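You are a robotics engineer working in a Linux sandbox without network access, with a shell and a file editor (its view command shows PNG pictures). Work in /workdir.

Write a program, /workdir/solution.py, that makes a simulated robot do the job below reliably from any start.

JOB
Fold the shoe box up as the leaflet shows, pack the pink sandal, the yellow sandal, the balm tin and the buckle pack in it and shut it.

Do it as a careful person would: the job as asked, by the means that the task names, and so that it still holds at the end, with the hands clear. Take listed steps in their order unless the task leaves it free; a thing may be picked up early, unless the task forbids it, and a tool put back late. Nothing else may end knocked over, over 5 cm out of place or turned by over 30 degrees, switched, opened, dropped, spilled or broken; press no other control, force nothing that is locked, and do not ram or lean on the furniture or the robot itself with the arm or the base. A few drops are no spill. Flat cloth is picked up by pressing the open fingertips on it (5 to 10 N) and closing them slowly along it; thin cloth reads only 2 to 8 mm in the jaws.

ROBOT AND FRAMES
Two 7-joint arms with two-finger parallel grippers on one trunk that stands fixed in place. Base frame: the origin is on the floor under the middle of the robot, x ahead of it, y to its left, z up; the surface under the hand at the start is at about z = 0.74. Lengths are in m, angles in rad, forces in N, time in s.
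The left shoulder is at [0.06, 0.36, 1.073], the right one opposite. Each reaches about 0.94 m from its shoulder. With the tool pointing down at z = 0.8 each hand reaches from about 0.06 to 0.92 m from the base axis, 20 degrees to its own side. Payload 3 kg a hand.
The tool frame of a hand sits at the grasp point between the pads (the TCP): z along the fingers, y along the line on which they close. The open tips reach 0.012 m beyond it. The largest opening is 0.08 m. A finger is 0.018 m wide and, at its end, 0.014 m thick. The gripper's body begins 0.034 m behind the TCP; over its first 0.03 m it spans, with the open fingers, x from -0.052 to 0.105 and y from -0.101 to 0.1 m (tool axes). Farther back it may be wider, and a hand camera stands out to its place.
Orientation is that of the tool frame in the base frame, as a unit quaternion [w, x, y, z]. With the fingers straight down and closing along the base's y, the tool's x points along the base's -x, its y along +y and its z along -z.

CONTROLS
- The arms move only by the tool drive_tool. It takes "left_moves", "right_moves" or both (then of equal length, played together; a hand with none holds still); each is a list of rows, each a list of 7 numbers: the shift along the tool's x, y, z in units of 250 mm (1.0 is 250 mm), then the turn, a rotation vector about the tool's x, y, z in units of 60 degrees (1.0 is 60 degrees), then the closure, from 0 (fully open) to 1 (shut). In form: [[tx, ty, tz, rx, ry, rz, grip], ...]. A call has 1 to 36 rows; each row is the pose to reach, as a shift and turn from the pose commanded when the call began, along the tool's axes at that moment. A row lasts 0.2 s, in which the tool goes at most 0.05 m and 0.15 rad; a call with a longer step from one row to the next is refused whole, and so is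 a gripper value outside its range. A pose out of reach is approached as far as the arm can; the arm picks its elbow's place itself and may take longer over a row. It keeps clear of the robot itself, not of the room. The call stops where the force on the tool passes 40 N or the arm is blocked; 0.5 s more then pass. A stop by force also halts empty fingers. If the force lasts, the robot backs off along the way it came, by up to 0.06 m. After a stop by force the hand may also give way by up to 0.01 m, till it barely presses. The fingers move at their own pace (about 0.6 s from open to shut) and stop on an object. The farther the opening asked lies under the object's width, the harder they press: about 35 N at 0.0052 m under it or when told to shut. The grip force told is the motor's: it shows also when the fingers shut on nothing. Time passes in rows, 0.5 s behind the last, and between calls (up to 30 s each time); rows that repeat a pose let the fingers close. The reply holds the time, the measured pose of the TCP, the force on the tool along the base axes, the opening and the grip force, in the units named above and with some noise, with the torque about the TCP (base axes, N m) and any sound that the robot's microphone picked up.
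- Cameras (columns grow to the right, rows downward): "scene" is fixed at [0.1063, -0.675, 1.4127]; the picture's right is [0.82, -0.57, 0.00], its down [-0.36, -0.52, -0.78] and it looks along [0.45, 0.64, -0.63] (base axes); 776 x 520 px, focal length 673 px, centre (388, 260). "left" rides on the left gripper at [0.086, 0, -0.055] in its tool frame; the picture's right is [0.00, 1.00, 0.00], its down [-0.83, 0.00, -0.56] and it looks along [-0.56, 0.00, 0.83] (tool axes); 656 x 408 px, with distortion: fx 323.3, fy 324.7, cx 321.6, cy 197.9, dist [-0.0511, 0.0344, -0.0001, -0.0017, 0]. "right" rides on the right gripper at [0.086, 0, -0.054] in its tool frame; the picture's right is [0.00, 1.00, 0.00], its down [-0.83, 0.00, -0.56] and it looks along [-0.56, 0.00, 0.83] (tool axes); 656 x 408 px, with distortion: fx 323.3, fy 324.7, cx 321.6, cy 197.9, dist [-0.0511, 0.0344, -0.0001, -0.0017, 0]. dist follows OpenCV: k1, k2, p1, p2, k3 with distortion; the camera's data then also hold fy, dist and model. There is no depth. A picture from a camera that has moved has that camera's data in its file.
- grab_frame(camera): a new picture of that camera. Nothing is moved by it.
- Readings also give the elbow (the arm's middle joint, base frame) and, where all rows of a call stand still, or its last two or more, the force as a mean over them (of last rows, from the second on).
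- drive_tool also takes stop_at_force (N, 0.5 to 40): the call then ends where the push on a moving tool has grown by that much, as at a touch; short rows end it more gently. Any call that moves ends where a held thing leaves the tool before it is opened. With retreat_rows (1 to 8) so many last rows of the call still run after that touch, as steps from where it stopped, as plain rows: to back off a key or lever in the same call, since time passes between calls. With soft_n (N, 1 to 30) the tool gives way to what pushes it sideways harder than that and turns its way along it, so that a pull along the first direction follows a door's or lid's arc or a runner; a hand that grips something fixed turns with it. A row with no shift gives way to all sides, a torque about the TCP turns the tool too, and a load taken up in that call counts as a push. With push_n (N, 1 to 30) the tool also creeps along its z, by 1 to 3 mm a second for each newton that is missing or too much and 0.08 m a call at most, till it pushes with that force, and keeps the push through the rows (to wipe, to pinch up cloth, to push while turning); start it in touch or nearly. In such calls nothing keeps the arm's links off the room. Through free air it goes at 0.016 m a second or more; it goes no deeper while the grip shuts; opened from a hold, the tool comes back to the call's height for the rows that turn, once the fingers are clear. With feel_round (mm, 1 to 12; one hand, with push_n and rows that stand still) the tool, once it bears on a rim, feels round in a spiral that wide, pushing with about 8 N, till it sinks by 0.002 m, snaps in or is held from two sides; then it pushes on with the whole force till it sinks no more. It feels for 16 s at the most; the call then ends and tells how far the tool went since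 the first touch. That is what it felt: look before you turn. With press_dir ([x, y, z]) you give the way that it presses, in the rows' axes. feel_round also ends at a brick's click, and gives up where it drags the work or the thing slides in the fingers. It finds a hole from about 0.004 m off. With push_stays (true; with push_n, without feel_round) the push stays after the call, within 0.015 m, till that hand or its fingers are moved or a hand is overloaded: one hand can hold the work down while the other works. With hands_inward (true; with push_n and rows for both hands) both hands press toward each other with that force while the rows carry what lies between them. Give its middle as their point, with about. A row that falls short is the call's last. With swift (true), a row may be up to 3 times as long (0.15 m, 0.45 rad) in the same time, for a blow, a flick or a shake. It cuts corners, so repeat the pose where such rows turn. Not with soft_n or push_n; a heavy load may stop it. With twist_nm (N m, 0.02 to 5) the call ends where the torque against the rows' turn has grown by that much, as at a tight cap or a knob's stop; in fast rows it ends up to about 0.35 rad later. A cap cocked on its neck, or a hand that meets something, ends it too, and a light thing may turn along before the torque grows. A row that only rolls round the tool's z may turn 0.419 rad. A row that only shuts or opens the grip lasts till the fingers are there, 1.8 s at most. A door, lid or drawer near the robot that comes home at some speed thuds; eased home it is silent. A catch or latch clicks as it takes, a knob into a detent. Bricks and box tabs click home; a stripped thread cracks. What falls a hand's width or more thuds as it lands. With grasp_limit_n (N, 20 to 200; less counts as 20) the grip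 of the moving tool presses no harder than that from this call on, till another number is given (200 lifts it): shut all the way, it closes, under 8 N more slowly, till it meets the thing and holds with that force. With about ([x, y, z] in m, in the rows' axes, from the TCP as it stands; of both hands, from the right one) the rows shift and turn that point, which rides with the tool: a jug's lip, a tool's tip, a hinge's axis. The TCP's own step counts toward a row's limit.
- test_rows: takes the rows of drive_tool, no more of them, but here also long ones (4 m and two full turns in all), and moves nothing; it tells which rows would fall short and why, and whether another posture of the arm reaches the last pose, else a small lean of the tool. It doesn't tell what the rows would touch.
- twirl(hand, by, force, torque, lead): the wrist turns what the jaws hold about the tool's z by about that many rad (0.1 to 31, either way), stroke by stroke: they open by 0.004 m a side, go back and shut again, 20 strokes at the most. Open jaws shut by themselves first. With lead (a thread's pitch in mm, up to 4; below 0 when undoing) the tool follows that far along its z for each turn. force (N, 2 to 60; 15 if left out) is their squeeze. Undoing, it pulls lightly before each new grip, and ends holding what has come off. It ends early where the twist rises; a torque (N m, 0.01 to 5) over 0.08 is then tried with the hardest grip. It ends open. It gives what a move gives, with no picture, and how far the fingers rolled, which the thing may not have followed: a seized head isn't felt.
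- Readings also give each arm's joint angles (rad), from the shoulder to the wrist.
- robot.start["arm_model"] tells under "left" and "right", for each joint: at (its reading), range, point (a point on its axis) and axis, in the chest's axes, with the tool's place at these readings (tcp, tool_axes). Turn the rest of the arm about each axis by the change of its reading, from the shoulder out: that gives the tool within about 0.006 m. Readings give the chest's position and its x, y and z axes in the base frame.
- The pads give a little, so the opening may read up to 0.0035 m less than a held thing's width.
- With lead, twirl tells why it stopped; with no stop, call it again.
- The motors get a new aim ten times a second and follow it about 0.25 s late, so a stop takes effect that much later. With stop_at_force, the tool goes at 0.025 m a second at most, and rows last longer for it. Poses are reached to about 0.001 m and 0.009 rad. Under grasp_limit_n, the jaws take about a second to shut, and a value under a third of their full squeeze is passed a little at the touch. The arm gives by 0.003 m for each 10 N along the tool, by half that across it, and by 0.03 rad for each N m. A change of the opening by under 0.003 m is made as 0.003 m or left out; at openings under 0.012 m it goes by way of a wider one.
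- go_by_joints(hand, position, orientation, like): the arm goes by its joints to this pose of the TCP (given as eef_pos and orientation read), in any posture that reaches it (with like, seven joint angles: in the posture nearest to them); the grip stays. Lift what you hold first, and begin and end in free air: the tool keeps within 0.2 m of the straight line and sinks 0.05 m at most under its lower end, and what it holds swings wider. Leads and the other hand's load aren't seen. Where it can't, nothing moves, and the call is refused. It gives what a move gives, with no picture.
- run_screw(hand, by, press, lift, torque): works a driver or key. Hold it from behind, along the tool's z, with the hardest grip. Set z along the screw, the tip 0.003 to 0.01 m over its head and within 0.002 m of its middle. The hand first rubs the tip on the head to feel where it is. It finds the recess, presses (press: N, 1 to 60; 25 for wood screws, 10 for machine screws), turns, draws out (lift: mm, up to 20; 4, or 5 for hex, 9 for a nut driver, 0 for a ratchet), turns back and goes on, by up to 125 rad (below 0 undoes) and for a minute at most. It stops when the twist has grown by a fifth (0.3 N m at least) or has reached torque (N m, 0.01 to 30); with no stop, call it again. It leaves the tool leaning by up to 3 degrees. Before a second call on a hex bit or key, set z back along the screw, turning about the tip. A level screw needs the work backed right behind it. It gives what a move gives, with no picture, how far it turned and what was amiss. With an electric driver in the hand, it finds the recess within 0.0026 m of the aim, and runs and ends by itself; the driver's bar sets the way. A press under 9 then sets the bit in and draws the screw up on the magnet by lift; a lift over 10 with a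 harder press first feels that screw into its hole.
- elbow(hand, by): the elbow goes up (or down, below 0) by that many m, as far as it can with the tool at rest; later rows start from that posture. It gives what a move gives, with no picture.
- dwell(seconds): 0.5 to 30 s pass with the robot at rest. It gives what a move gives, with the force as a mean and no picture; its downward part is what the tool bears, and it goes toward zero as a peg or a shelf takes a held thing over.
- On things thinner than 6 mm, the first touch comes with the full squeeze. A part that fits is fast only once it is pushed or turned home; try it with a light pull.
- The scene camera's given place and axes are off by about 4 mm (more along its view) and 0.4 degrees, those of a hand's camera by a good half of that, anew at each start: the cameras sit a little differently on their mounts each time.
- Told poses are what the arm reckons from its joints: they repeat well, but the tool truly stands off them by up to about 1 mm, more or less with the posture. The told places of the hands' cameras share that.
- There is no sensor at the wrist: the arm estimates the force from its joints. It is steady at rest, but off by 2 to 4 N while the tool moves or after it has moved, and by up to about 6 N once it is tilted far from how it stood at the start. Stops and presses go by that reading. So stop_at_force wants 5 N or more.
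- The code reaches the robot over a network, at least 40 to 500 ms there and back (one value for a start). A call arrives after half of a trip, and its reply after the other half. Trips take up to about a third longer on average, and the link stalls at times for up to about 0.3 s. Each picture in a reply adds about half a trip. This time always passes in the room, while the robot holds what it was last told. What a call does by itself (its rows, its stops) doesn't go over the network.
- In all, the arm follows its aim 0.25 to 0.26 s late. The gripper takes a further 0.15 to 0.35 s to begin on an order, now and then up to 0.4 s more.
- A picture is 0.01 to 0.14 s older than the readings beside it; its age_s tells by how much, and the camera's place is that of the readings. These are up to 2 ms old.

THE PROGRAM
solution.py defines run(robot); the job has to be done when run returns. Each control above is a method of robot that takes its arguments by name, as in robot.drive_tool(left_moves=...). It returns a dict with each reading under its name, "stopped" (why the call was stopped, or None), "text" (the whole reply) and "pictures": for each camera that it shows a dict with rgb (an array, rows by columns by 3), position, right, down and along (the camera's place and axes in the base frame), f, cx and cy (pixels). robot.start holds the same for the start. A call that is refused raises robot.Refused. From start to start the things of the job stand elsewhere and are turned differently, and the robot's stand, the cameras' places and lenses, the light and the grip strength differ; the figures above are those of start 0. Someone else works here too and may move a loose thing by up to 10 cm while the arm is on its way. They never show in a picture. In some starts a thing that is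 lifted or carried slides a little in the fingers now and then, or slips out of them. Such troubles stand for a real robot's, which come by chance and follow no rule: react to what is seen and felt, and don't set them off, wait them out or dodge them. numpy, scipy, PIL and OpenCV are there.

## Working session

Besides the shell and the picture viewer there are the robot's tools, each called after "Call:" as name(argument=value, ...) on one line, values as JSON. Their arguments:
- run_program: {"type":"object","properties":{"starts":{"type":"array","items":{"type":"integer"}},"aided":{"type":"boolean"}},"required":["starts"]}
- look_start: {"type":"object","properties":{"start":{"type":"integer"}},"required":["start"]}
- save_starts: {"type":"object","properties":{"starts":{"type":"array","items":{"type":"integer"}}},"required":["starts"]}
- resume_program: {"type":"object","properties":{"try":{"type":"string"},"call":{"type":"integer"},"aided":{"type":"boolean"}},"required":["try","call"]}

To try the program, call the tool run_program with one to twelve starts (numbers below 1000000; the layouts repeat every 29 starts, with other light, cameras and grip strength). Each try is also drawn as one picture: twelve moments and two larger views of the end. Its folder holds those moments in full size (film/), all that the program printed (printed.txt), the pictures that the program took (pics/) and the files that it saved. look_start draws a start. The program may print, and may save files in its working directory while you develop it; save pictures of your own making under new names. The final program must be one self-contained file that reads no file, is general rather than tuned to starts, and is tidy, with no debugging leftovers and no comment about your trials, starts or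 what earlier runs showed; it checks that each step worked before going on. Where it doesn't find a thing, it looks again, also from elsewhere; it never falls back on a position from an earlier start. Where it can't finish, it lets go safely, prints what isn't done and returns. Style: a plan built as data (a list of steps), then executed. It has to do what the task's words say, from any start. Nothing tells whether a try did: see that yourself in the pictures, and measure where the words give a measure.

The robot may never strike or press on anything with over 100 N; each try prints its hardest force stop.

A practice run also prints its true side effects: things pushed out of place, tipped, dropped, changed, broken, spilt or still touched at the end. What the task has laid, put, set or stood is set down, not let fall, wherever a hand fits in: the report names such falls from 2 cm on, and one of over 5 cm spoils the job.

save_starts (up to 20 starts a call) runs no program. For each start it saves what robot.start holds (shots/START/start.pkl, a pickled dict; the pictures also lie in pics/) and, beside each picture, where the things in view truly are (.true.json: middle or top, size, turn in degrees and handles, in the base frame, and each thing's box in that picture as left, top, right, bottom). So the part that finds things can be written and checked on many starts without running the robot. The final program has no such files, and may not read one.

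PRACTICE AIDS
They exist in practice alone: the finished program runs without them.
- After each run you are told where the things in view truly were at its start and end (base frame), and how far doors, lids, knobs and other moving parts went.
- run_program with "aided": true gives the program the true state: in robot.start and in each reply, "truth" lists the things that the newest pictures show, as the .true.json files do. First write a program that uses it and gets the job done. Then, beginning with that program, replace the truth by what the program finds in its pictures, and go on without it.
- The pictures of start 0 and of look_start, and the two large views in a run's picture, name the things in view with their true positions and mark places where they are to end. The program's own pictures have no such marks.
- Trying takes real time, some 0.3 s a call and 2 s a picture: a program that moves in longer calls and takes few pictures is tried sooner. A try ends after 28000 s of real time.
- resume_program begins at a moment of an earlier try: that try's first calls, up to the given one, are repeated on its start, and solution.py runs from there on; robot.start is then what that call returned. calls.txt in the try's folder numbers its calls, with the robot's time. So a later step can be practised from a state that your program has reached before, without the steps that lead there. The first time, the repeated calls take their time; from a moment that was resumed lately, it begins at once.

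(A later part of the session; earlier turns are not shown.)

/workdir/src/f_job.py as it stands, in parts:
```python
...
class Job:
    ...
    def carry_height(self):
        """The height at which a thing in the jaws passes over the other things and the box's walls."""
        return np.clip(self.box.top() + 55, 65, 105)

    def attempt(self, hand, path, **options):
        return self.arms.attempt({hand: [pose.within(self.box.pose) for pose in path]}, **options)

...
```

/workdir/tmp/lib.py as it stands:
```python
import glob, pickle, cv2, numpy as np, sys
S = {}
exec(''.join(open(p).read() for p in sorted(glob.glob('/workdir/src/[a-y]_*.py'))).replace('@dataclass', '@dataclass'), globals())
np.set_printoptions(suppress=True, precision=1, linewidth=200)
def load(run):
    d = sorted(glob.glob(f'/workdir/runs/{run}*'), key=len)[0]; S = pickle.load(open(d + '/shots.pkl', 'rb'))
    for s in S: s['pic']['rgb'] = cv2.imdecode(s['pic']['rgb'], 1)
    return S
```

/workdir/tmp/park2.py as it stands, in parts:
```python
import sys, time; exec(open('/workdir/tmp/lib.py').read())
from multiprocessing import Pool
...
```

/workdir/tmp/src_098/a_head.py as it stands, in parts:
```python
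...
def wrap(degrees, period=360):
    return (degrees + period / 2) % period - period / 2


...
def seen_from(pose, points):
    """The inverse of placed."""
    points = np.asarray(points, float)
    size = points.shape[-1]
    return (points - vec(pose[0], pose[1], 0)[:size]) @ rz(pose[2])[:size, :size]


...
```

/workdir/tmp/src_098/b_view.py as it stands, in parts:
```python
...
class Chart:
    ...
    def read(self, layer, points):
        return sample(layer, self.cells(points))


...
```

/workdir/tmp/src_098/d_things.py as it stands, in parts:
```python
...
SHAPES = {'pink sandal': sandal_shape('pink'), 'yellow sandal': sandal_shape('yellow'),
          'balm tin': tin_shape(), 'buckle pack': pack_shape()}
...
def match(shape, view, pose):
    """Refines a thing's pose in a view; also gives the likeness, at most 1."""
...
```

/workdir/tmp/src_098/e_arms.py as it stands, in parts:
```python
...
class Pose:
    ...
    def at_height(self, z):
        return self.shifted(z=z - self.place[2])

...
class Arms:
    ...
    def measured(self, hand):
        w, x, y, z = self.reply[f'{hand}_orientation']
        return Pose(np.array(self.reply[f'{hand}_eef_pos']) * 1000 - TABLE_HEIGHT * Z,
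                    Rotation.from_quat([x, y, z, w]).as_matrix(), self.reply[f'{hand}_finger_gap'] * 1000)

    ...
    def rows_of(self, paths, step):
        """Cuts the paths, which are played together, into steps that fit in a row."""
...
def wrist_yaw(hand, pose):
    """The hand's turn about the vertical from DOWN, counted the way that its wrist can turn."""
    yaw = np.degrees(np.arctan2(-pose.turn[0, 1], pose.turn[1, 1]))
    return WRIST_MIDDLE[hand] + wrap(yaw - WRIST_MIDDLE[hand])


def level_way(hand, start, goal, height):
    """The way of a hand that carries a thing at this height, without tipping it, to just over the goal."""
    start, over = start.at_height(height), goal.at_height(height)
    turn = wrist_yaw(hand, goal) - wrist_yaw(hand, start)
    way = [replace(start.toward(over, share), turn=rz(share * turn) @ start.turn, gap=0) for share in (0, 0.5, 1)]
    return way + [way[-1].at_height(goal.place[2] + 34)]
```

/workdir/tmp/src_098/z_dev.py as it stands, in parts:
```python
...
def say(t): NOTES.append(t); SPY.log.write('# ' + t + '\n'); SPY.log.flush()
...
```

View /workdir/runs/100_start114/film.png

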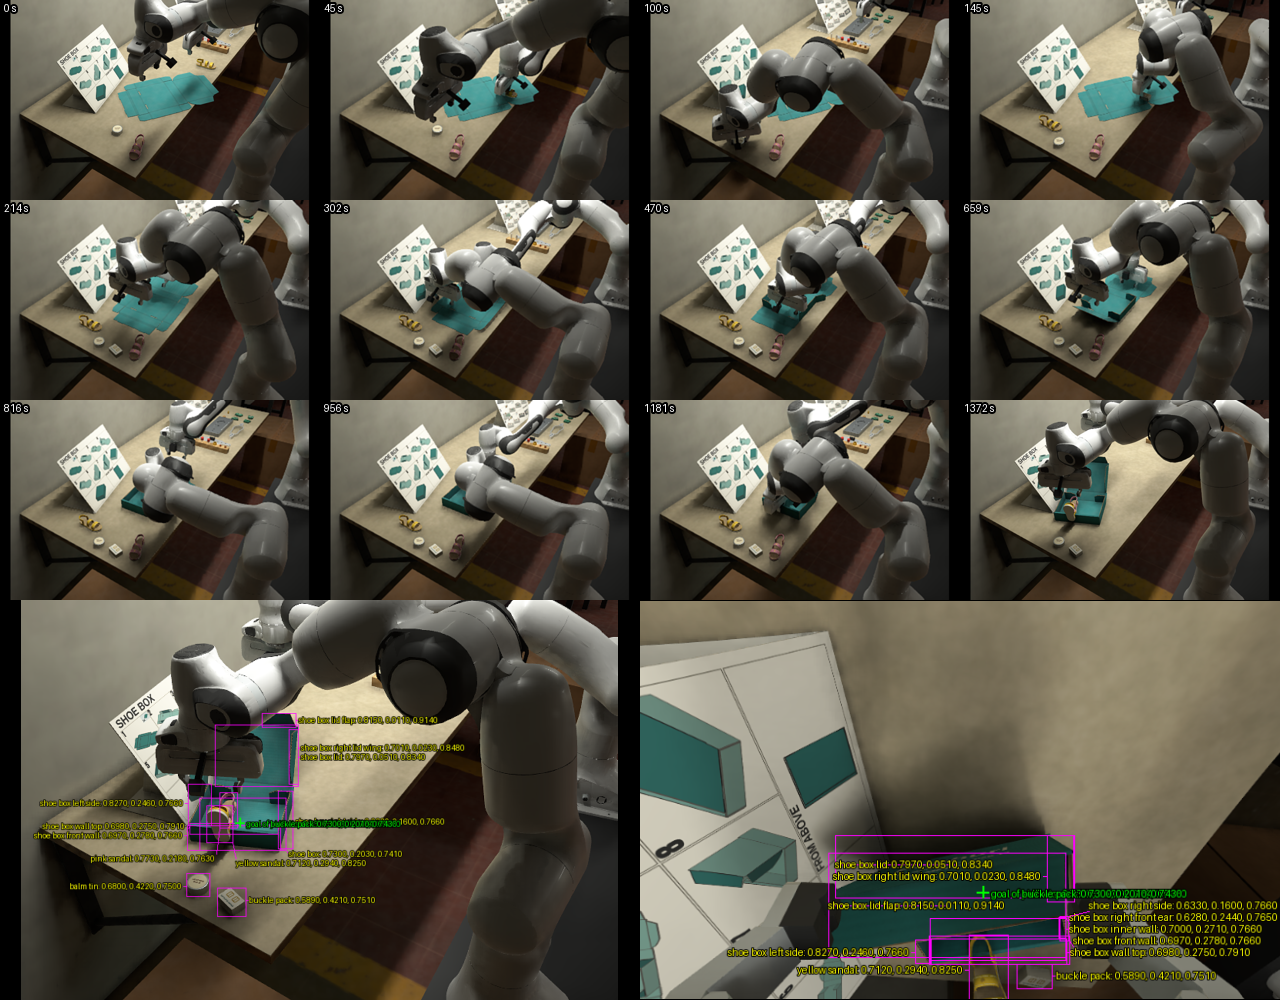

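```bash
cd /workdir && cat tmp/seg.sh; awk '$1>=561 && $1<=572 || /^ +!/ && p {print} {p=($1>=561 && $1<=572)}' runs/100_start114/log.txt | sed 's/| q.*//' | cut -c1-190; echo; awk '$1>=20 && $1<=76 || /^ +!/ && p {print} {p=($1>=20 && $1<=76)}' runs/100_start21/log.txt | sed 's/| q.*//' | grep -v "^#" | cut -c1-170; cat tmp/show.py
```

```text
#!/bin/bash
# seg.sh RUN from to : log lines of calls from..to
awk -v a=$2 -v b=$3 '/^[0-9]+ /{n=$1} n>=a && n<=b && !/^#    !/ && !/ pic /' /workdir/runs/$1*/log.txt | cut -c1-${4:-170}
561 pic 83 left
562 1298s locate:1607 | l [126.4 277.4 198.8] F[2.5 -0.9 -1.1] g78.3 | r [0.6 -280.9 202.3] F[-0.1 0. 0.5] g78.7 
563 pic 84 left
564 1300s pick:1622 | l [144. 277.3 119.9] F[1.9 0.8 -1.4] g78.3 | r [0.7 -280.8 202.3] F[-0.3 0. 0.2] g78.7 
565 pic 85 left
566 1303s pick:1631 | l [144.9 279.1 65.7] F[1.3 -1.6 -1.5] g68.0 | r [0.6 -280.8 202.3] F[-0.3 0.2 0.4] g78.7 
567 1306s pick:1632 | l [145.3 279.1 20.8] F[2.1 0.4 0.4] g68.0 | r [0.7 -280.8 202.2] F[-0.3 0.1 0.3] g78.7 
568 1308s pick:1634 | l [145.1 279.1 20.8] F[1.6 0.4 0.6] g36.5 | r [0.6 -280.8 202.2] F[-0.4 0.1 0.3] g78.7 
569 1313s set_down:1650 | l [-47.7 -7.9 91.2] F[0.2 -0.3 -0.6] g29.3 | r [0.6 -281.3 203.4] F[-1.2 -0.9 2.8] g78.7 
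   ! stopped in row 20 (left hand): the force on the tool passed its limit at 40 N (the readings are from after the stop); the commanded pose is now the measured one
570 1317s withdraw:953 | l [106.2 221.2 105.8] F[0.9 -1.2 -0.7] g4.2 | r [0.8 -281. 203.1] F[-0.7 0. 2.2] g78.7 
   ! stopped in row 13 (left hand): the held thing left the tool; the commanded pose is now the measured one
571 1320s withdraw:954 | l [106.5 221.1 64.5] F[2.4 -0.7 -0.5] g0.0 | r [0.6 -281.2 203. ] F[-1. -0.1 1.7] g78.7 
572 1321s withdraw:960 | l [105.8 220.2 199. ] F[1.7 -0.2 -0.9] g0.0 | r [0.8 -281.1 202.9] F[-1. -0.2 1.1] g78.7 

20 39s set_down:1655 | l [161. 333.6 19.7] F[-0.4 -0.2 0.4] g53.8 | r [-3.1 -283.8 190.4] F[0.8 -0.1 1.1] g80.0 
21 40s set_down:1656 | l [160.3 334. 109.9] F[0.4 0.6 -1. ] g53.8 | r [-3.1 -283.6 190.5] F[-0.6 0.1 0.9] g80.0 
22 43s locate:1607 | l [160.8 333.8 200. ] F[-0.5 0.3 -0.7] g77.7 | r [-3.1 -283.9 190.4] F[-0.7 0.2 0.6] g80.0 
23 pic 8 left
24 47s locate:1607 | l [160.8 333.7 199.9] F[0.7 -0.3 -0.2] g77.7 | r [115.8 -433.8 198.9] F[-0.1 1.5 0.3] g80.0 
25 pic 9 right
26 51s pick:1622 | l [160.7 333.8 199.9] F[0.1 0.5 -0.2] g77.7 | r [115.3 -431.7 119.5] F[-0.7 0.6 0.9] g80.0 
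27 pic 10 right
28 53s pick:1631 | l [160.5 333.8 200. ] F[0.2 0.8 -0.7] g77.7 | r [117.1 -430.2 54.9] F[-0.5 0.2 1.2] g68.0 
29 55s pick:1632 | l [160.6 333.8 200. ] F[-0.1 0.4 -0.5] g77.7 | r [117.1 -430.3 19.3] F[-0.3 0.1 2. ] g68.0 
30 58s pick:1634 | l [160.7 333.8 199.9] F[0. 0.3 -0.6] g77.7 | r [117.1 -430.3 19.3] F[-0.3 0.1 1.7] g0.0 
31 59s withdraw:960 | l [160.9 333.7 199.9] F[0.6 0.1 -0.5] g77.7 | r [116.6 -430.8 109.6] F[-0.6 1. 0. ] g0.0 
32 63s withdraw:964 | l [-0. 160.1 150.1] F[0.5 1.1 -1.2] g77.7 | r [0.2 -280. 150. ] F[0.7 1. 0. ] g80.0 
33 66s locate:1607 | l [-0.1 160.1 150.1] F[0.2 0.6 -1.2] g77.7 | r [115.7 -430.6 199.7] F[0.6 1.8 0.3] g80.0 
34 pic 11 right
35 70s pick:1622 | l [-0.2 160.1 150.1] F[0.9 0.6 -0.7] g77.7 | r [83.5 -496.3 119.1] F[0.4 1.7 1.7] g80.0 
36 pic 12 right
37 72s pick:1631 | l [-0.3 160.2 150.1] F[0.6 0.8 -0.2] g77.7 | r [85. -494.6 54.7] F[0.4 0.9 0.9] g67.8 
38 74s pick:1632 | l [-0.2 160.1 150.1] F[0.4 0.4 -0.1] g77.7 | r [84.8 -494.7 19.3] F[0.3 1. 0.9] g67.8 
39 76s pick:1634 | l [-0.2 160.1 150.1] F[0.4 0.4 -0.2] g77.7 | r [84.8 -494.6 19.2] F[0.2 1.1 0.9] g39.0 
40 78s make_way:1593 | l [-0.8 160.6 299.8] F[-0.6 -1. -1.1] g77.7 | r [84.8 -494.5 19.2] F[0.2 0.9 0.6] g38.8 
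41 81s make_way:1593 | l [186.9 412.6 299.9] F[-1.1 -1.4 0.3] g77.7 | r [84.9 -494.6 19.2] F[-0.1 1.1 0.3] g38.8 
42 85s set_down:1650 | l [186.2 412.2 300. ] F[-0.1 -0.6 -0.1] g77.7 | r [69.7 -134.1 54.4] F[0.9 1.5 1.5] g38.8 
43 88s set_down:1652 | l [186.3 412.1 300. ] F[-0.4 -1.2 -0.3] g77.7 | r [69.4 -134.5 22.1] F[-0.5 1. 1.6] g38.8 
44 89s set_down:1655 | l [186.3 412.1 300. ] F[-0.4 -1.2 -0.4] g77.7 | r [69.4 -134.5 22. ] F[-0.4 1.3 1.2] g53.8 
45 90s set_down:1656 | l [186.5 412. 299.9] F[-0.3 -0.1 0. ] g77.7 | r [69.5 -134.5 109.9] F[-0.6 -0.5 -0.3] g53.8 
46 92s make_way:1593 | l [186.4 412.1 299.9] F[-0.7 -0.2 -0.6] g77.7 | r [69.8 -134. 300.4] F[0.4 -0.1 1.5] g53.8 
47 95s make_way:1593 | l [186.4 412.1 300. ] F[0. 0.4 -0.9] g77.7 | r [124.8 -485.1 300.7] F[-1.1 0.9 0.9] g77.7 
48 99s locate:1607 | l [69. -135.4 201.4] F[-0.9 1. -0.2] g77.7 | r [124.8 -484.8 301. ] F[-1.3 0.4 1.6] g77.7 
49 pic 13 left
50 102s pick:1622 | l [68. -138.1 120.5] F[0.4 -0.2 -1.2] g77.7 | r [125. -484.7 300.8] F[-0.8 0.1 1.4] g77.7 
51 pic 14 left
52 104s pick:1631 | l [69.1 -140.2 54.7] F[0.3 0.3 2. ] g67.6 | r [124.9 -484.7 300.8] F[-0.8 0.2 1.4] g77.7 
53 107s pick:1632 | l [69.3 -140.3 20.5] F[-0.2 -0.2 0.5] g67.6 | r [125. -484.7 300.8] F[-0.8 0.3 1.4] g77.7 
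54 109s pick:1634 | l [69.2 -140.1 20.4] F[-0.3 -0.2 0.5] g37.6 | r [124.9 -484.7 300.8] F[-0.7 0.2 1.7] g77.7 
55 113s set_down:1650 | l [271.4 113.5 66.3] F[-0.2 -0.4 -1.8] g37.4 | r [125.5 -484.5 300.7] F[-0.4 0.3 1.5] g77.7 
   ! stopped in row 18 (left hand): the force on the tool passed its limit at 40 N (the readings are from after the stop); the commanded pose is now the measured one
56 117s withdraw:953 | l [67.8 -141. 54.1] F[-0.5 0.1 -0.2] g35.7 | r [124.7 -484.9 300.8] F[-0.7 0.2 1.7] g77.7 
57 119s withdraw:954 | l [67.8 -141. 21.5] F[0.3 -0.4 0.5] g35.9 | r [125. -484.7 300.8] F[-0.5 0.3 1.8] g77.7 
58 120s withdraw:958 | l [67.8 -141. 21.4] F[0. 0. 0.4] g51.9 | r [124.9 -484.7 300.8] F[-0.4 0.6 1.7] g77.7 
59 122s withdraw:960 | l [67.1 -140. 110.1] F[1.1 -0.7 -0.8] g51.9 | r [125.1 -484.6 300.7] F[-0.4 0.6 1.5] g77.7 
60 126s withdraw:964 | l [-0.9 160.5 148.7] F[0. -0.9 0.7] g77.9 | r [-1.1 -280.1 149.5] F[0. -0.8 2.2] g77.7 
61 127s make_way:1593 | l [-1.2 160.3 148.7] F[0.8 -0.5 -0.3] g77.9 | r [-0.8 -279.6 301. ] F[-0.8 1.2 -0.3] g77.7 
62 131s make_way:1593 | l [-1.3 160.3 148.8] F[0.1 -0.3 0.7] g77.9 | r [125. -486.1 301. ] F[0.6 1.6 1.1] g77.7 
63 134s locate:1607 | l [67.1 -140.5 201.1] F[-0.4 0.6 -0.7] g77.9 | r [124.7 -485.6 300.6] F[-0.1 1.8 0.4] g77.7 
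64 pic 15 left
65 138s pick:1622 | l [65.7 -135.5 121.5] F[0. 0.5 0.8] g77.9 | r [124.7 -485.4 300.7] F[0.2 1.9 0.4] g77.7 
66 pic 16 left
67 140s pick:1631 | l [66.4 -139.1 55. ] F[-0.2 -1.3 0.3] g67.8 | r [124.7 -485.4 300.7] F[-0.2 1.3 0.1] g77.7 
68 142s pick:1632 | l [66.4 -139.2 19.8] F[-0.8 -0.3 0.8] g67.8 | r [124.8 -485.3 300.7] F[0. 1.6 0.2] g77.7 
69 144s pick:1634 | l [66.3 -139. 19.9] F[-0.7 -0.3 0.7] g37.0 | r [124.8 -485.4 300.7] F[-0.1 1.5 -0.1] g77.7 
70 149s set_down:1650 | l [310.9 163.3 65.3] F[-0. -0.4 -1.2] g37.0 | r [125. -485.1 300.7] F[0. 2.1 0.3] g77.7 
   ! stopped in row 21 (left hand): the force on the tool passed its limit at 40 N (the readings are from after the stop); the commanded pose is now the measured one
71 154s withdraw:953 | l [66.1 -139.4 54.5] F[-0.3 -0.6 -0.9] g37.0 | r [124.6 -485.5 300.7] F[-0.3 2. 0.1] g77.7 
72 156s withdraw:954 | l [66.7 -139.3 19.8] F[0.3 -0.9 0.4] g37.0 | r [124.8 -485.4 300.7] F[0.2 2.2 0.2] g77.7 
73 157s withdraw:958 | l [66.7 -139.2 19.7] F[-0.1 -0.8 0.2] g53.0 | r [124.8 -485.4 300.7] F[0.1 2.3 0.2] g77.7 
74 158s withdraw:960 | l [67. -138.8 110.1] F[0.5 0.3 -0.4] g53.0 | r [124.8 -485.3 300.6] F[-0.2 2. 0.2] g77.7 
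75 162s withdraw:964 | l [-0.4 160.1 150.1] F[-0.7 -0.5 -0.9] g80.0 | r [-2.4 -279.6 149.6] F[0.4 0.5 0.2] g77.7 
76 164s make_way:1593 | l [-0.1 159.6 150.1] F[0.7 0.3 -0.6] g80.0 | r [-1.2 -279.5 300.5] F[-1.2 0.7 -0.1] g77.7 
import sys; sys.path.insert(0,'/workdir/dev')
from vis import *
# show.py cols start:idx,idx ...
ims=[]
for a in sys.argv[2:]:
    s,idx=a.split(':'); D=pickle.load(open(f'/workdir/data/s{s}.pkl','rb'))['data']
    for i in idx.split(','):
        p=D[int(i)]['pic']; im=p['rgb'][:,:,::-1].copy()
        if 'dist' not in p: im=cv2.resize(im,(609,408),interpolation=cv2.INTER_AREA)
        cv2.putText(im,f"{s}:{i} {D[int(i)]['tag']}",(5,25),0,0.7,(0,0,255),2); ims.append(im)
cv2.imwrite('/workdir/tmp/a.png',grid(ims,int(sys.argv[1])))
```

```bash
cd /workdir && cat > tmp/pp.py <<'E'
# pp.py cols RUN:i,j ... : dev pictures -> tmp/a.png, with the true poses of things
import sys; exec(open('/workdir/tmp/lib.py').read())
ims = []
for a in sys.argv[2:]:
    run, idx = a.split(':'); S = load(run)
    for i in map(int, idx.split(',')):
        im = S[i]['pic']['rgb'][:, :, ::-1].copy(); cv2.putText(im, f'{run[-8:]}:{i}', (5, 20), 0, 0.6, (0, 0, 255), 2); ims.append(cv2.resize(im, None, fx=0.75, fy=0.75, interpolation=cv2.INTER_AREA))
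        print(run, i, S[i]['n'], *[f"{t['name'][:6]} {np.array(t['centre']) * 1000 - 740 * Z} {t['yaw']} t{t.get('tilt')};" for t in S[i]['truth'] if t['name'] in SHAPES])
c = int(sys.argv[1])
while len(ims) % c: ims.append(ims[0] * 0)
cv2.imwrite('/workdir/tmp/a.png', np.vstack([np.hstack(ims[i:i + c]) for i in range(0, len(ims), c)]))
E
python3 tmp/pp.py 3 100_start114:84,85,86 100_start21:13,14,17; tmp/seg.sh 100_start21 76 100 | sed 's/| r.*//' | grep -A1 "set_down\|pick:1634"; grep -h "pick:1634" runs/099*/log.txt | sed 's/| q.*//' | awk '{print $9,$10,$11,$17,$18,$19}' | head -0;  python3 - <<'E'
import re,glob
for f in sorted(glob.glob('/workdir/runs/099*/log.txt')+glob.glob('/workdir/runs/100*/log.txt')):
    L=[l for l in open(f) if re.match(r'\d+ \d+s',l)]; o=''
    for i,l in enumerate(L[:-1]):
        if ' pick:' in l and ' pick:' not in L[i+1]:
            g=re.findall(r'\[([^\]]+)\] F\[[^\]]+\] g([\d.]+)',l); h=0 if float(g[0][0].split()[2])<float(g[1][0].split()[2]) else 1
            nxt=[m for m in L[i+1:i+5] if 'set_down' in m]
            o+=f" {'LR'[h]}{g[h][1]}>"+(re.findall(r' g([\d.]+)',nxt[0])[h] if nxt else '-')
    print(f.split('/')[-2],o)
E
```

```text
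100_start114 84 563 pink s [692.  76.  23.] 91.0 t0; yellow [789. 359.  20.] -179.0 t0; balm t [680. 422.  10.] -165.0 t0; buckle [589. 421.  11.] -15.0 t0;
100_start114 85 565 pink s [692.  76.  23.] 91.0 t0; yellow [789. 359.  20.] -179.0 t0; balm t [680. 422.  10.] -165.0 t0; buckle [589. 421.  11.] -15.0 t0;
100_start114 86 576 pink s [773. 218.  23.] 115.0 t0; yellow [712. 294.  85.] 118.0 t76; balm t [680. 422.  10.] -165.0 t0; buckle [589. 421.  11.] -15.0 t0;
100_start21 13 49 pink s [479. 369.  20.] 106.0 t0; yellow [ 421. -108.   23.] 92.0 t0; balm t [612. 285.  10.] -44.0 t0; buckle [ 389. -369.   11.] 1.0 t0;
100_start21 14 51 pink s [479. 369.  20.] 106.0 t0; yellow [ 421. -108.   23.] 92.0 t0; balm t [612. 285.  10.] -44.0 t0; buckle [ 389. -369.   11.] 1.0 t0;
100_start21 17 79 pink s [479. 369.  20.] 106.0 t0; yellow [ 418. -107.   23.] 89.0 t0; balm t [612. 285.  10.] -44.0 t0; buckle [ 389. -369.   11.] 1.0 t0;
84 181s pick:1634 | l [66.1 -138.4 19.7] F[-1.3 0.6 0. ] g37.6 
85 187s set_down:1650 | l [385.8 257.6 53.7] F[0.6 -0.2 0.5] g37.4 
86 189s set_down:1652 | l [385.6 257.2 18.9] F[-0. -0.2 -1.3] g37.4 
87 190s set_down:1655 | l [385.8 257.5 18.7] F[-0.1 0.3 -0.3] g53.6 
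88 192s set_down:1656 | l [385.5 257.6 109.8] F[0.2 -0.1 -1.1] g53.6 
89 195s locate:1607 | l [212.9 269.5 200.4] F[-0.2 -0.8 -0.6] g77.5 
--
97 206s pick:1634 | l [212.6 269.5 200.4] F[0.6 0.3 0.3] g77.5 
98 209s set_down:1650 | l [212.6 269.6 200.5] F[0.2 0.4 -0.3] g77.5 
99 212s set_down:1652 | l [212.6 269.5 200.4] F[0.8 0.1 -0.4] g77.5 
100 213s set_down:1655 | l [212.6 269.5 200.4] F[0.9 0.1 -0.4] g77.5 
099_start104  L38.9>38.9 R37.8>37.8 R32.8>32.8 L38.9>38.9 R37.5>19.3 R37.5>37.5 L46.5>46.2 R32.8>32.8
099_start112  L36.0>35.7 R38.4>38.4 L46.8>46.8 R33.0>33.0 L36.0>35.7 R38.4>18.6 R38.4>37.8 R38.1>38.1 L46.8>46.8 R33.0>33.0
099_start113  L46.4>46.4 L36.6>36.2 R37.3>36.1 L0.0>- L46.6>46.6 R33.0>33.0
099_start114  L0.0>- L46.4>46.4 L35.7>35.3 R36.9>36.1 L46.4>46.4 R33.1>33.1
099_start115  L38.6>38.2 R34.7>34.7 R36.7>36.7 L38.6>38.2 R37.4>37.1 L46.4>46.4 R33.1>33.1
099_start116  L38.5>37.7 R33.0>33.0 L38.7>37.7 R36.1>35.6 L46.5>46.5 R33.0>33.0
099_start117  L0.0>- L38.2>38.2 R37.2>37.2 L38.4>38.4 R37.2>37.2 L46.6>46.6 R32.8>32.8
099_start118  L37.3>36.0 L46.6>46.6 L35.8>36.0 R38.2>36.7 L46.6>46.4 R32.9>32.8
100_start114  R36.5>36.5 L36.5>36.1 L46.4>46.4 R33.1>33.1 L33.1>33.1 L35.3>35.0 L36.5>29.3
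100_start21  L37.0>36.7 R0.0>- R39.0>38.8 L37.6>37.4 L37.0>37.0 L37.6>37.4 R33.1>33.1 L33.1>33.1 R69.9>69.9 R69.9>69.9 L36.7>36.7 L37.2>33.8 L46.7>46.7 L33.1>33.1
100_start42  R36.6>36.3 L35.7>35.7 L46.8>46.8 R33.0>33.0 L33.0>33.0 L35.7>35.7 L36.0>36.0 L46.8>46.8 L33.0>33.0
100_start48  R36.5>36.3 L36.3>35.2 L46.4>46.4 R33.0>33.0 L33.0>33.0 L39.6>39.2 L36.3>36.1 L36.5>35.6 L46.4>34.5 L46.6>46.6 L33.0>33.0
```

View /workdir/tmp/a.png

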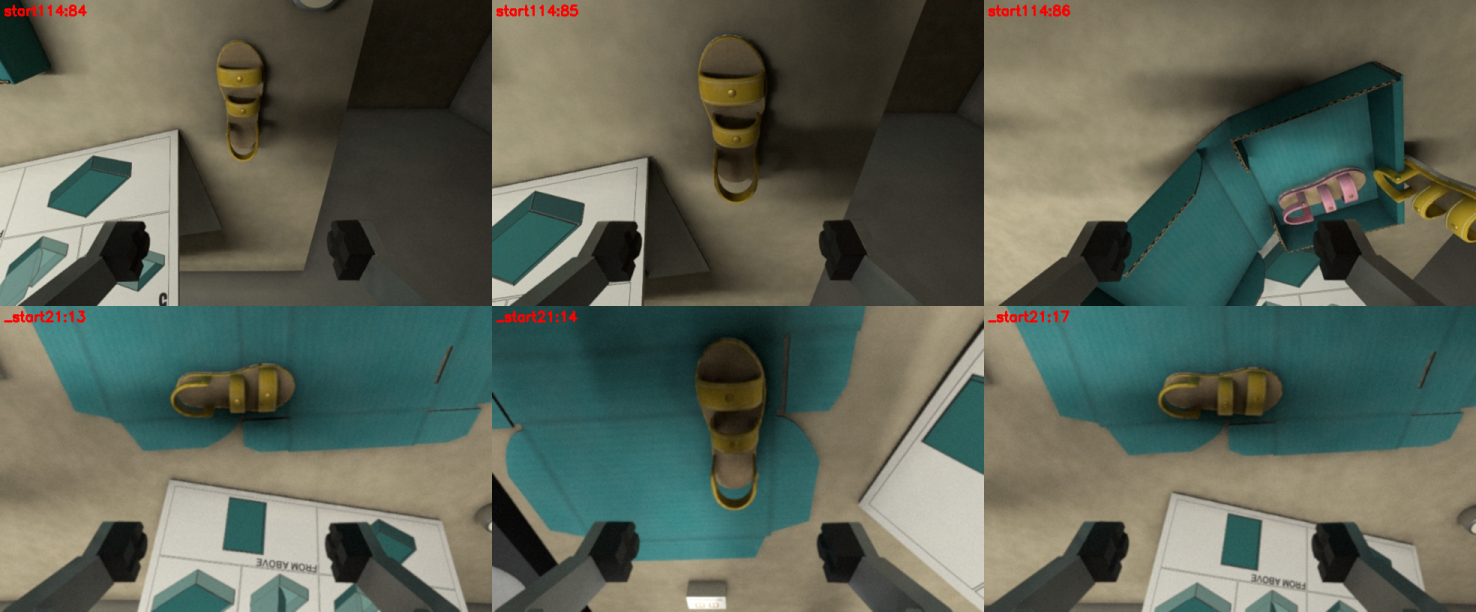

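```bash
cd /workdir && cat > tmp/ex_carry.py <<'E'
_set_down = set_down
def held(job, name, hand, tag):
    SPY.fresh = {}; SPY.grab_frame(camera=hand); t = SPY.fresh.get(name); m = job.arms.measured(hand); yaw = wrist_yaw(hand, m)
    say(f"   {SPY.n} held{len(SPY.shots) - 1} {tag} at {seen_from(job.box.pose, m.place)} g{m.gap:.1f} " + (f"{m.turn.T @ (np.array(t['centre']) * 1000 - 740 * Z - m.place)} yaw {wrap(t['yaw'] - yaw):.0f} tilt {t.get('tilt')}" if t else 'unseen'))
def set_down(job, name, hand, goal):
    arms = job.arms; held(job, name, hand, 'taken')
    rows = [r[hand] for r in arms.rows_of({hand: level_way(hand, arms.aim[hand], goal, job.carry_height())}, 25)]
    for k in range(0, len(rows) - 2, 6):
        arms.attempt({hand: rows[k:min(k + 6, len(rows) - 2)]}, step=26); held(job, name, hand, f'row {k + 6}')
    for z in (90, 80, 70, 60):
        f = arms.attempt({hand: [rows[-1].at_height(z)]}, step=5, stop_at_force=7); held(job, name, hand, f'z {z} {f}')
        if f: break
    raise SystemError('done')
E
./build.py from=100_start114:23 last=23 extra=tmp/ex_carry.py
```

```text
resume 100_start114 call 559
```

Call:
resume_program(try="100_start114", call=559, aided=true)

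```text
start 114: the program ran to its end; ended at 1319 s after 18 calls; force stops 0; side effects: bx box flap is still touched; bx sandal yellow is still touched; picture: runs/101_start114/film.png
truly, at the start (base frame, m): shoe box middle [0.646, 0.015, 0.741], turned 143.0 degrees; pink sandal middle [0.52, 0.363, 0.76], turned 106.0 degrees; shoe box inside top [0.645, 0.013, 0.743], turned 143.0 degrees; yellow sandal middle [0.549, -0.391, 0.76], turned -172.0 degrees; balm tin middle [0.659, 0.323, 0.75], turned -150.0 degrees; buckle pack middle [0.847, -0.217, 0.751], turned 47.0 degrees; shoe box lid middle [0.521, -0.151, 0.741], turned to -0.0 degrees (shut 90.0, open 0.0); shoe box lid flap middle [0.463, -0.228, 0.741], turned to 0.0 degrees (shut 90.0, open 0.0); shoe box left lid wing middle [0.616, -0.226, 0.741], turned to 0.0 degrees (shut 90.0, open 0.0); shoe box back wall middle [0.582, -0.07, 0.741], turned to -0.0 degrees (shut 90.0, open 0.0); shoe box right lid wing middle [0.423, -0.081, 0.741], turned to 0.0 degrees (shut 90.0, open 0.0); shoe box left back ear middle [0.687, -0.149, 0.741], turned to 0.0 degrees (shut 90.0, open 0.0); shoe box right back ear middle [0.478, 0.009, 0.741], turned to 0.0 degrees (shut 90.0, open 0.0); shoe box left side middle [0.751, -0.065, 0.741], turned to 0.0 degrees (shut 90.0, open 0.0); shoe box right side middle [0.542, 0.094, 0.741], turned to 0.0 degrees (shut 90.0, open 0.0); shoe box right front ear middle [0.606, 0.179, 0.741], turned to -0.0 degrees (shut 90.0, open 0.0)
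truly, at the end (base frame, m): shoe box middle [0.601, -0.012, 0.742], turned -177.0 degrees; pink sandal middle [0.649, -0.01, 0.763], turned 92.0 degrees; shoe box inside top [0.601, -0.014, 0.743], turned -177.0 degrees; yellow sandal middle [0.596, 0.078, 0.83], turned 92.0 degrees; balm tin middle [0.68, 0.422, 0.75], turned -165.0 degrees; buckle pack middle [0.589, 0.421, 0.751], turned -15.0 degrees; shoe box lid flap middle [0.611, -0.191, 0.932], turned to 52.7 degrees (shut 90.0, open 0.0); shoe box wall top middle [0.596, 0.066, 0.791], turned to 89.3 degrees (shut 90.0, open 0.0); shoe box front wall middle [0.596, 0.069, 0.767], turned to 89.4 degrees (shut 90.0, open 0.0); shoe box lid middle [0.609, -0.162, 0.846], turned to 11.2 degrees (shut 90.0, open 0.0); shoe box left side middle [0.707, -0.006, 0.766], turned to 89.9 degrees (shut 90.0, open 0.0); shoe box right side middle [0.495, -0.019, 0.766], turned to 91.5 degrees (shut 90.0, open 0.0); shoe box right lid wing middle [0.509, -0.153, 0.858], turned to 97.6 degrees (shut 90.0, open 0.0); shoe box left back ear middle [0.684, -0.087, 0.766], turned to 88.8 degrees (shut 90.0, open 0.0); shoe box right back ear middle [0.527, -0.096, 0.765], turned to 89.1 degrees (shut 90.0, open 0.0); shoe box back wall middle [0.606, -0.11, 0.76], turned to 50.2 degrees (shut 90.0, open 0.0)
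truly, parts that move: shoe box lid turns from 90 (shut) to 0 (open) degrees: -0 at the start, -0.3 to 23.6 on the way, 11.2 at the end; shoe box lid flap turns from 90 (shut) to 0 (open) degrees: 0 at the start, 0 to 89.3 on the way, 52.7 at the end; shoe box left lid wing turns from 90 (shut) to 0 (open) degrees: 0 at the start, 0 to 164.6 on the way, 98.4 at the end; shoe box back wall turns from 90 (shut) to 0 (open) degrees: -0 at the start, -7.3 to 50.2 on the way, 50.2 at the end; shoe box right lid wing turns from 90 (shut) to 0 (open) degrees: 0 at the start, 0 to 163.2 on the way, 97.6 at the end; shoe box left back ear turns from 90 (shut) to 0 (open) degrees: 0 at the start, -44.9 to 151.6 on the way, 88.8 at the end; shoe box right back ear turns from 90 (shut) to 0 (open) degrees: 0 at the start, -66.3 to 151.1 on the way, 89.1 at the end; shoe box left side turns from 90 (shut) to 0 (open) degrees: 0 at the start, 0 to 152.5 on the way, 89.9 at the end
Traceback (most recent call last):
  File "solution.py", line 1894, in run
    if not carry_out(job, *step): say('FAILED'); break
           ~~~~~~~~~^^^^^^^^^^^^
  File "solution.py", line 1811, in carry_out
    action(job, *arguments)
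    ~~~~~~^^^^^^^^^^^^^^^^^
  File "solution.py", line 1750, in pack
    set_down(job, name, 'left', Pose(vec(u, v, GRIP_HEIGHT + 2 * HALF_CARD), ACROSS['left'], 0).within(job.box.pose))
    ~~~~~~~~^^^^^^^^^^^^^^^^^^^^^^^^^^^^^^^^^^^^^^^^^^^^^^^^^^^^^^^^^^^^^^^^^^^^^^^^^^^^^^^^^^^^^^^^^^^^^^^^^^^^^^^^^
  File "solution.py", line 1921, in set_down
    raise SystemError('done')
SystemError: done
 in step 23, 0 troubles, 33s real
```

```bash
cd /workdir && grep held runs/101_start114/notes.txt | cut -c1-200; python3 tmp/pp.py 3 101_start114:3,4,5,6,7,8 | head -0
```

```text
   569 held3 taken at [146.2 278.4  20.6] g36.1 [-0.2 -0.1  0.6] yaw -178 tilt 0
   571 held4 row 6 at [118.3 238.3 105.4] g33.1 [-0.4 -2.8 13.4] yaw 180 tilt 55
   573 held5 row 12 at [ 34.9 117.5 106.1] g32.7 [-0.5 -2.8 13.1] yaw -179 tilt 55
   575 held6 row 18 at [-49.   -4.4 106.7] g30.0 [ 3.5 -1.  15.7] yaw -173 tilt 75
   577 held7 z 90 stopped in row 2 (left hand): the force on the tool changed by as much as was asked; the commanded pose now lies on the row's line, as far along as the tool got at [-48.3  -4.6 104.9Traceback (most recent call last):
  File "/workdir/tmp/pp.py", line 7, in <module>
    im = S[i]['pic']['rgb'][:, :, ::-1].copy(); cv2.putText(im, f'{run[-8:]}:{i}', (5, 20), 0, 0.6, (0, 0, 255), 2); ims.append(cv2.resize(im, None, fx=0.75, fy=0.75, interpolation=cv2.INTER_AREA))
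         ~^^^
IndexError: list index out of range
Exception ignored on flushing sys.stdout:
BrokenPipeError: [Errno 32] Broken pipe
```

View /workdir/tmp/a.png

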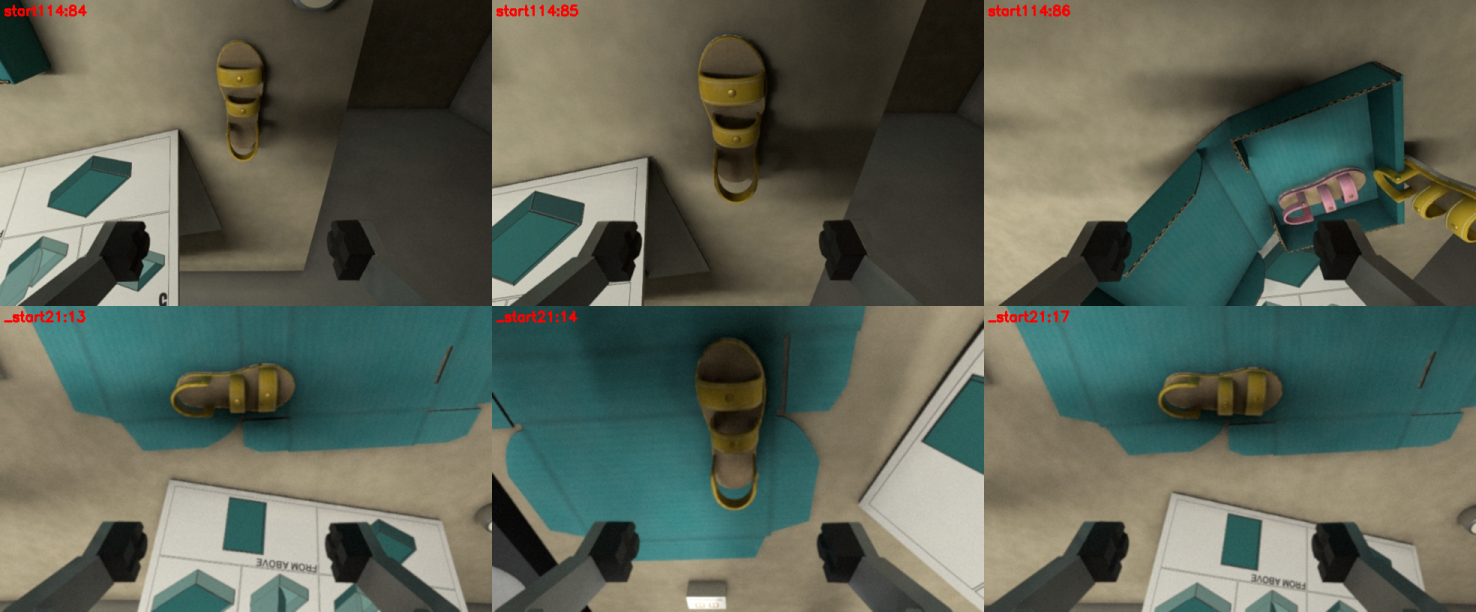

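```bash
cd /workdir && python3 tmp/pp.py 3 101_start114:3,4,5,6,7 > /dev/null
```

```text
(no output)
```

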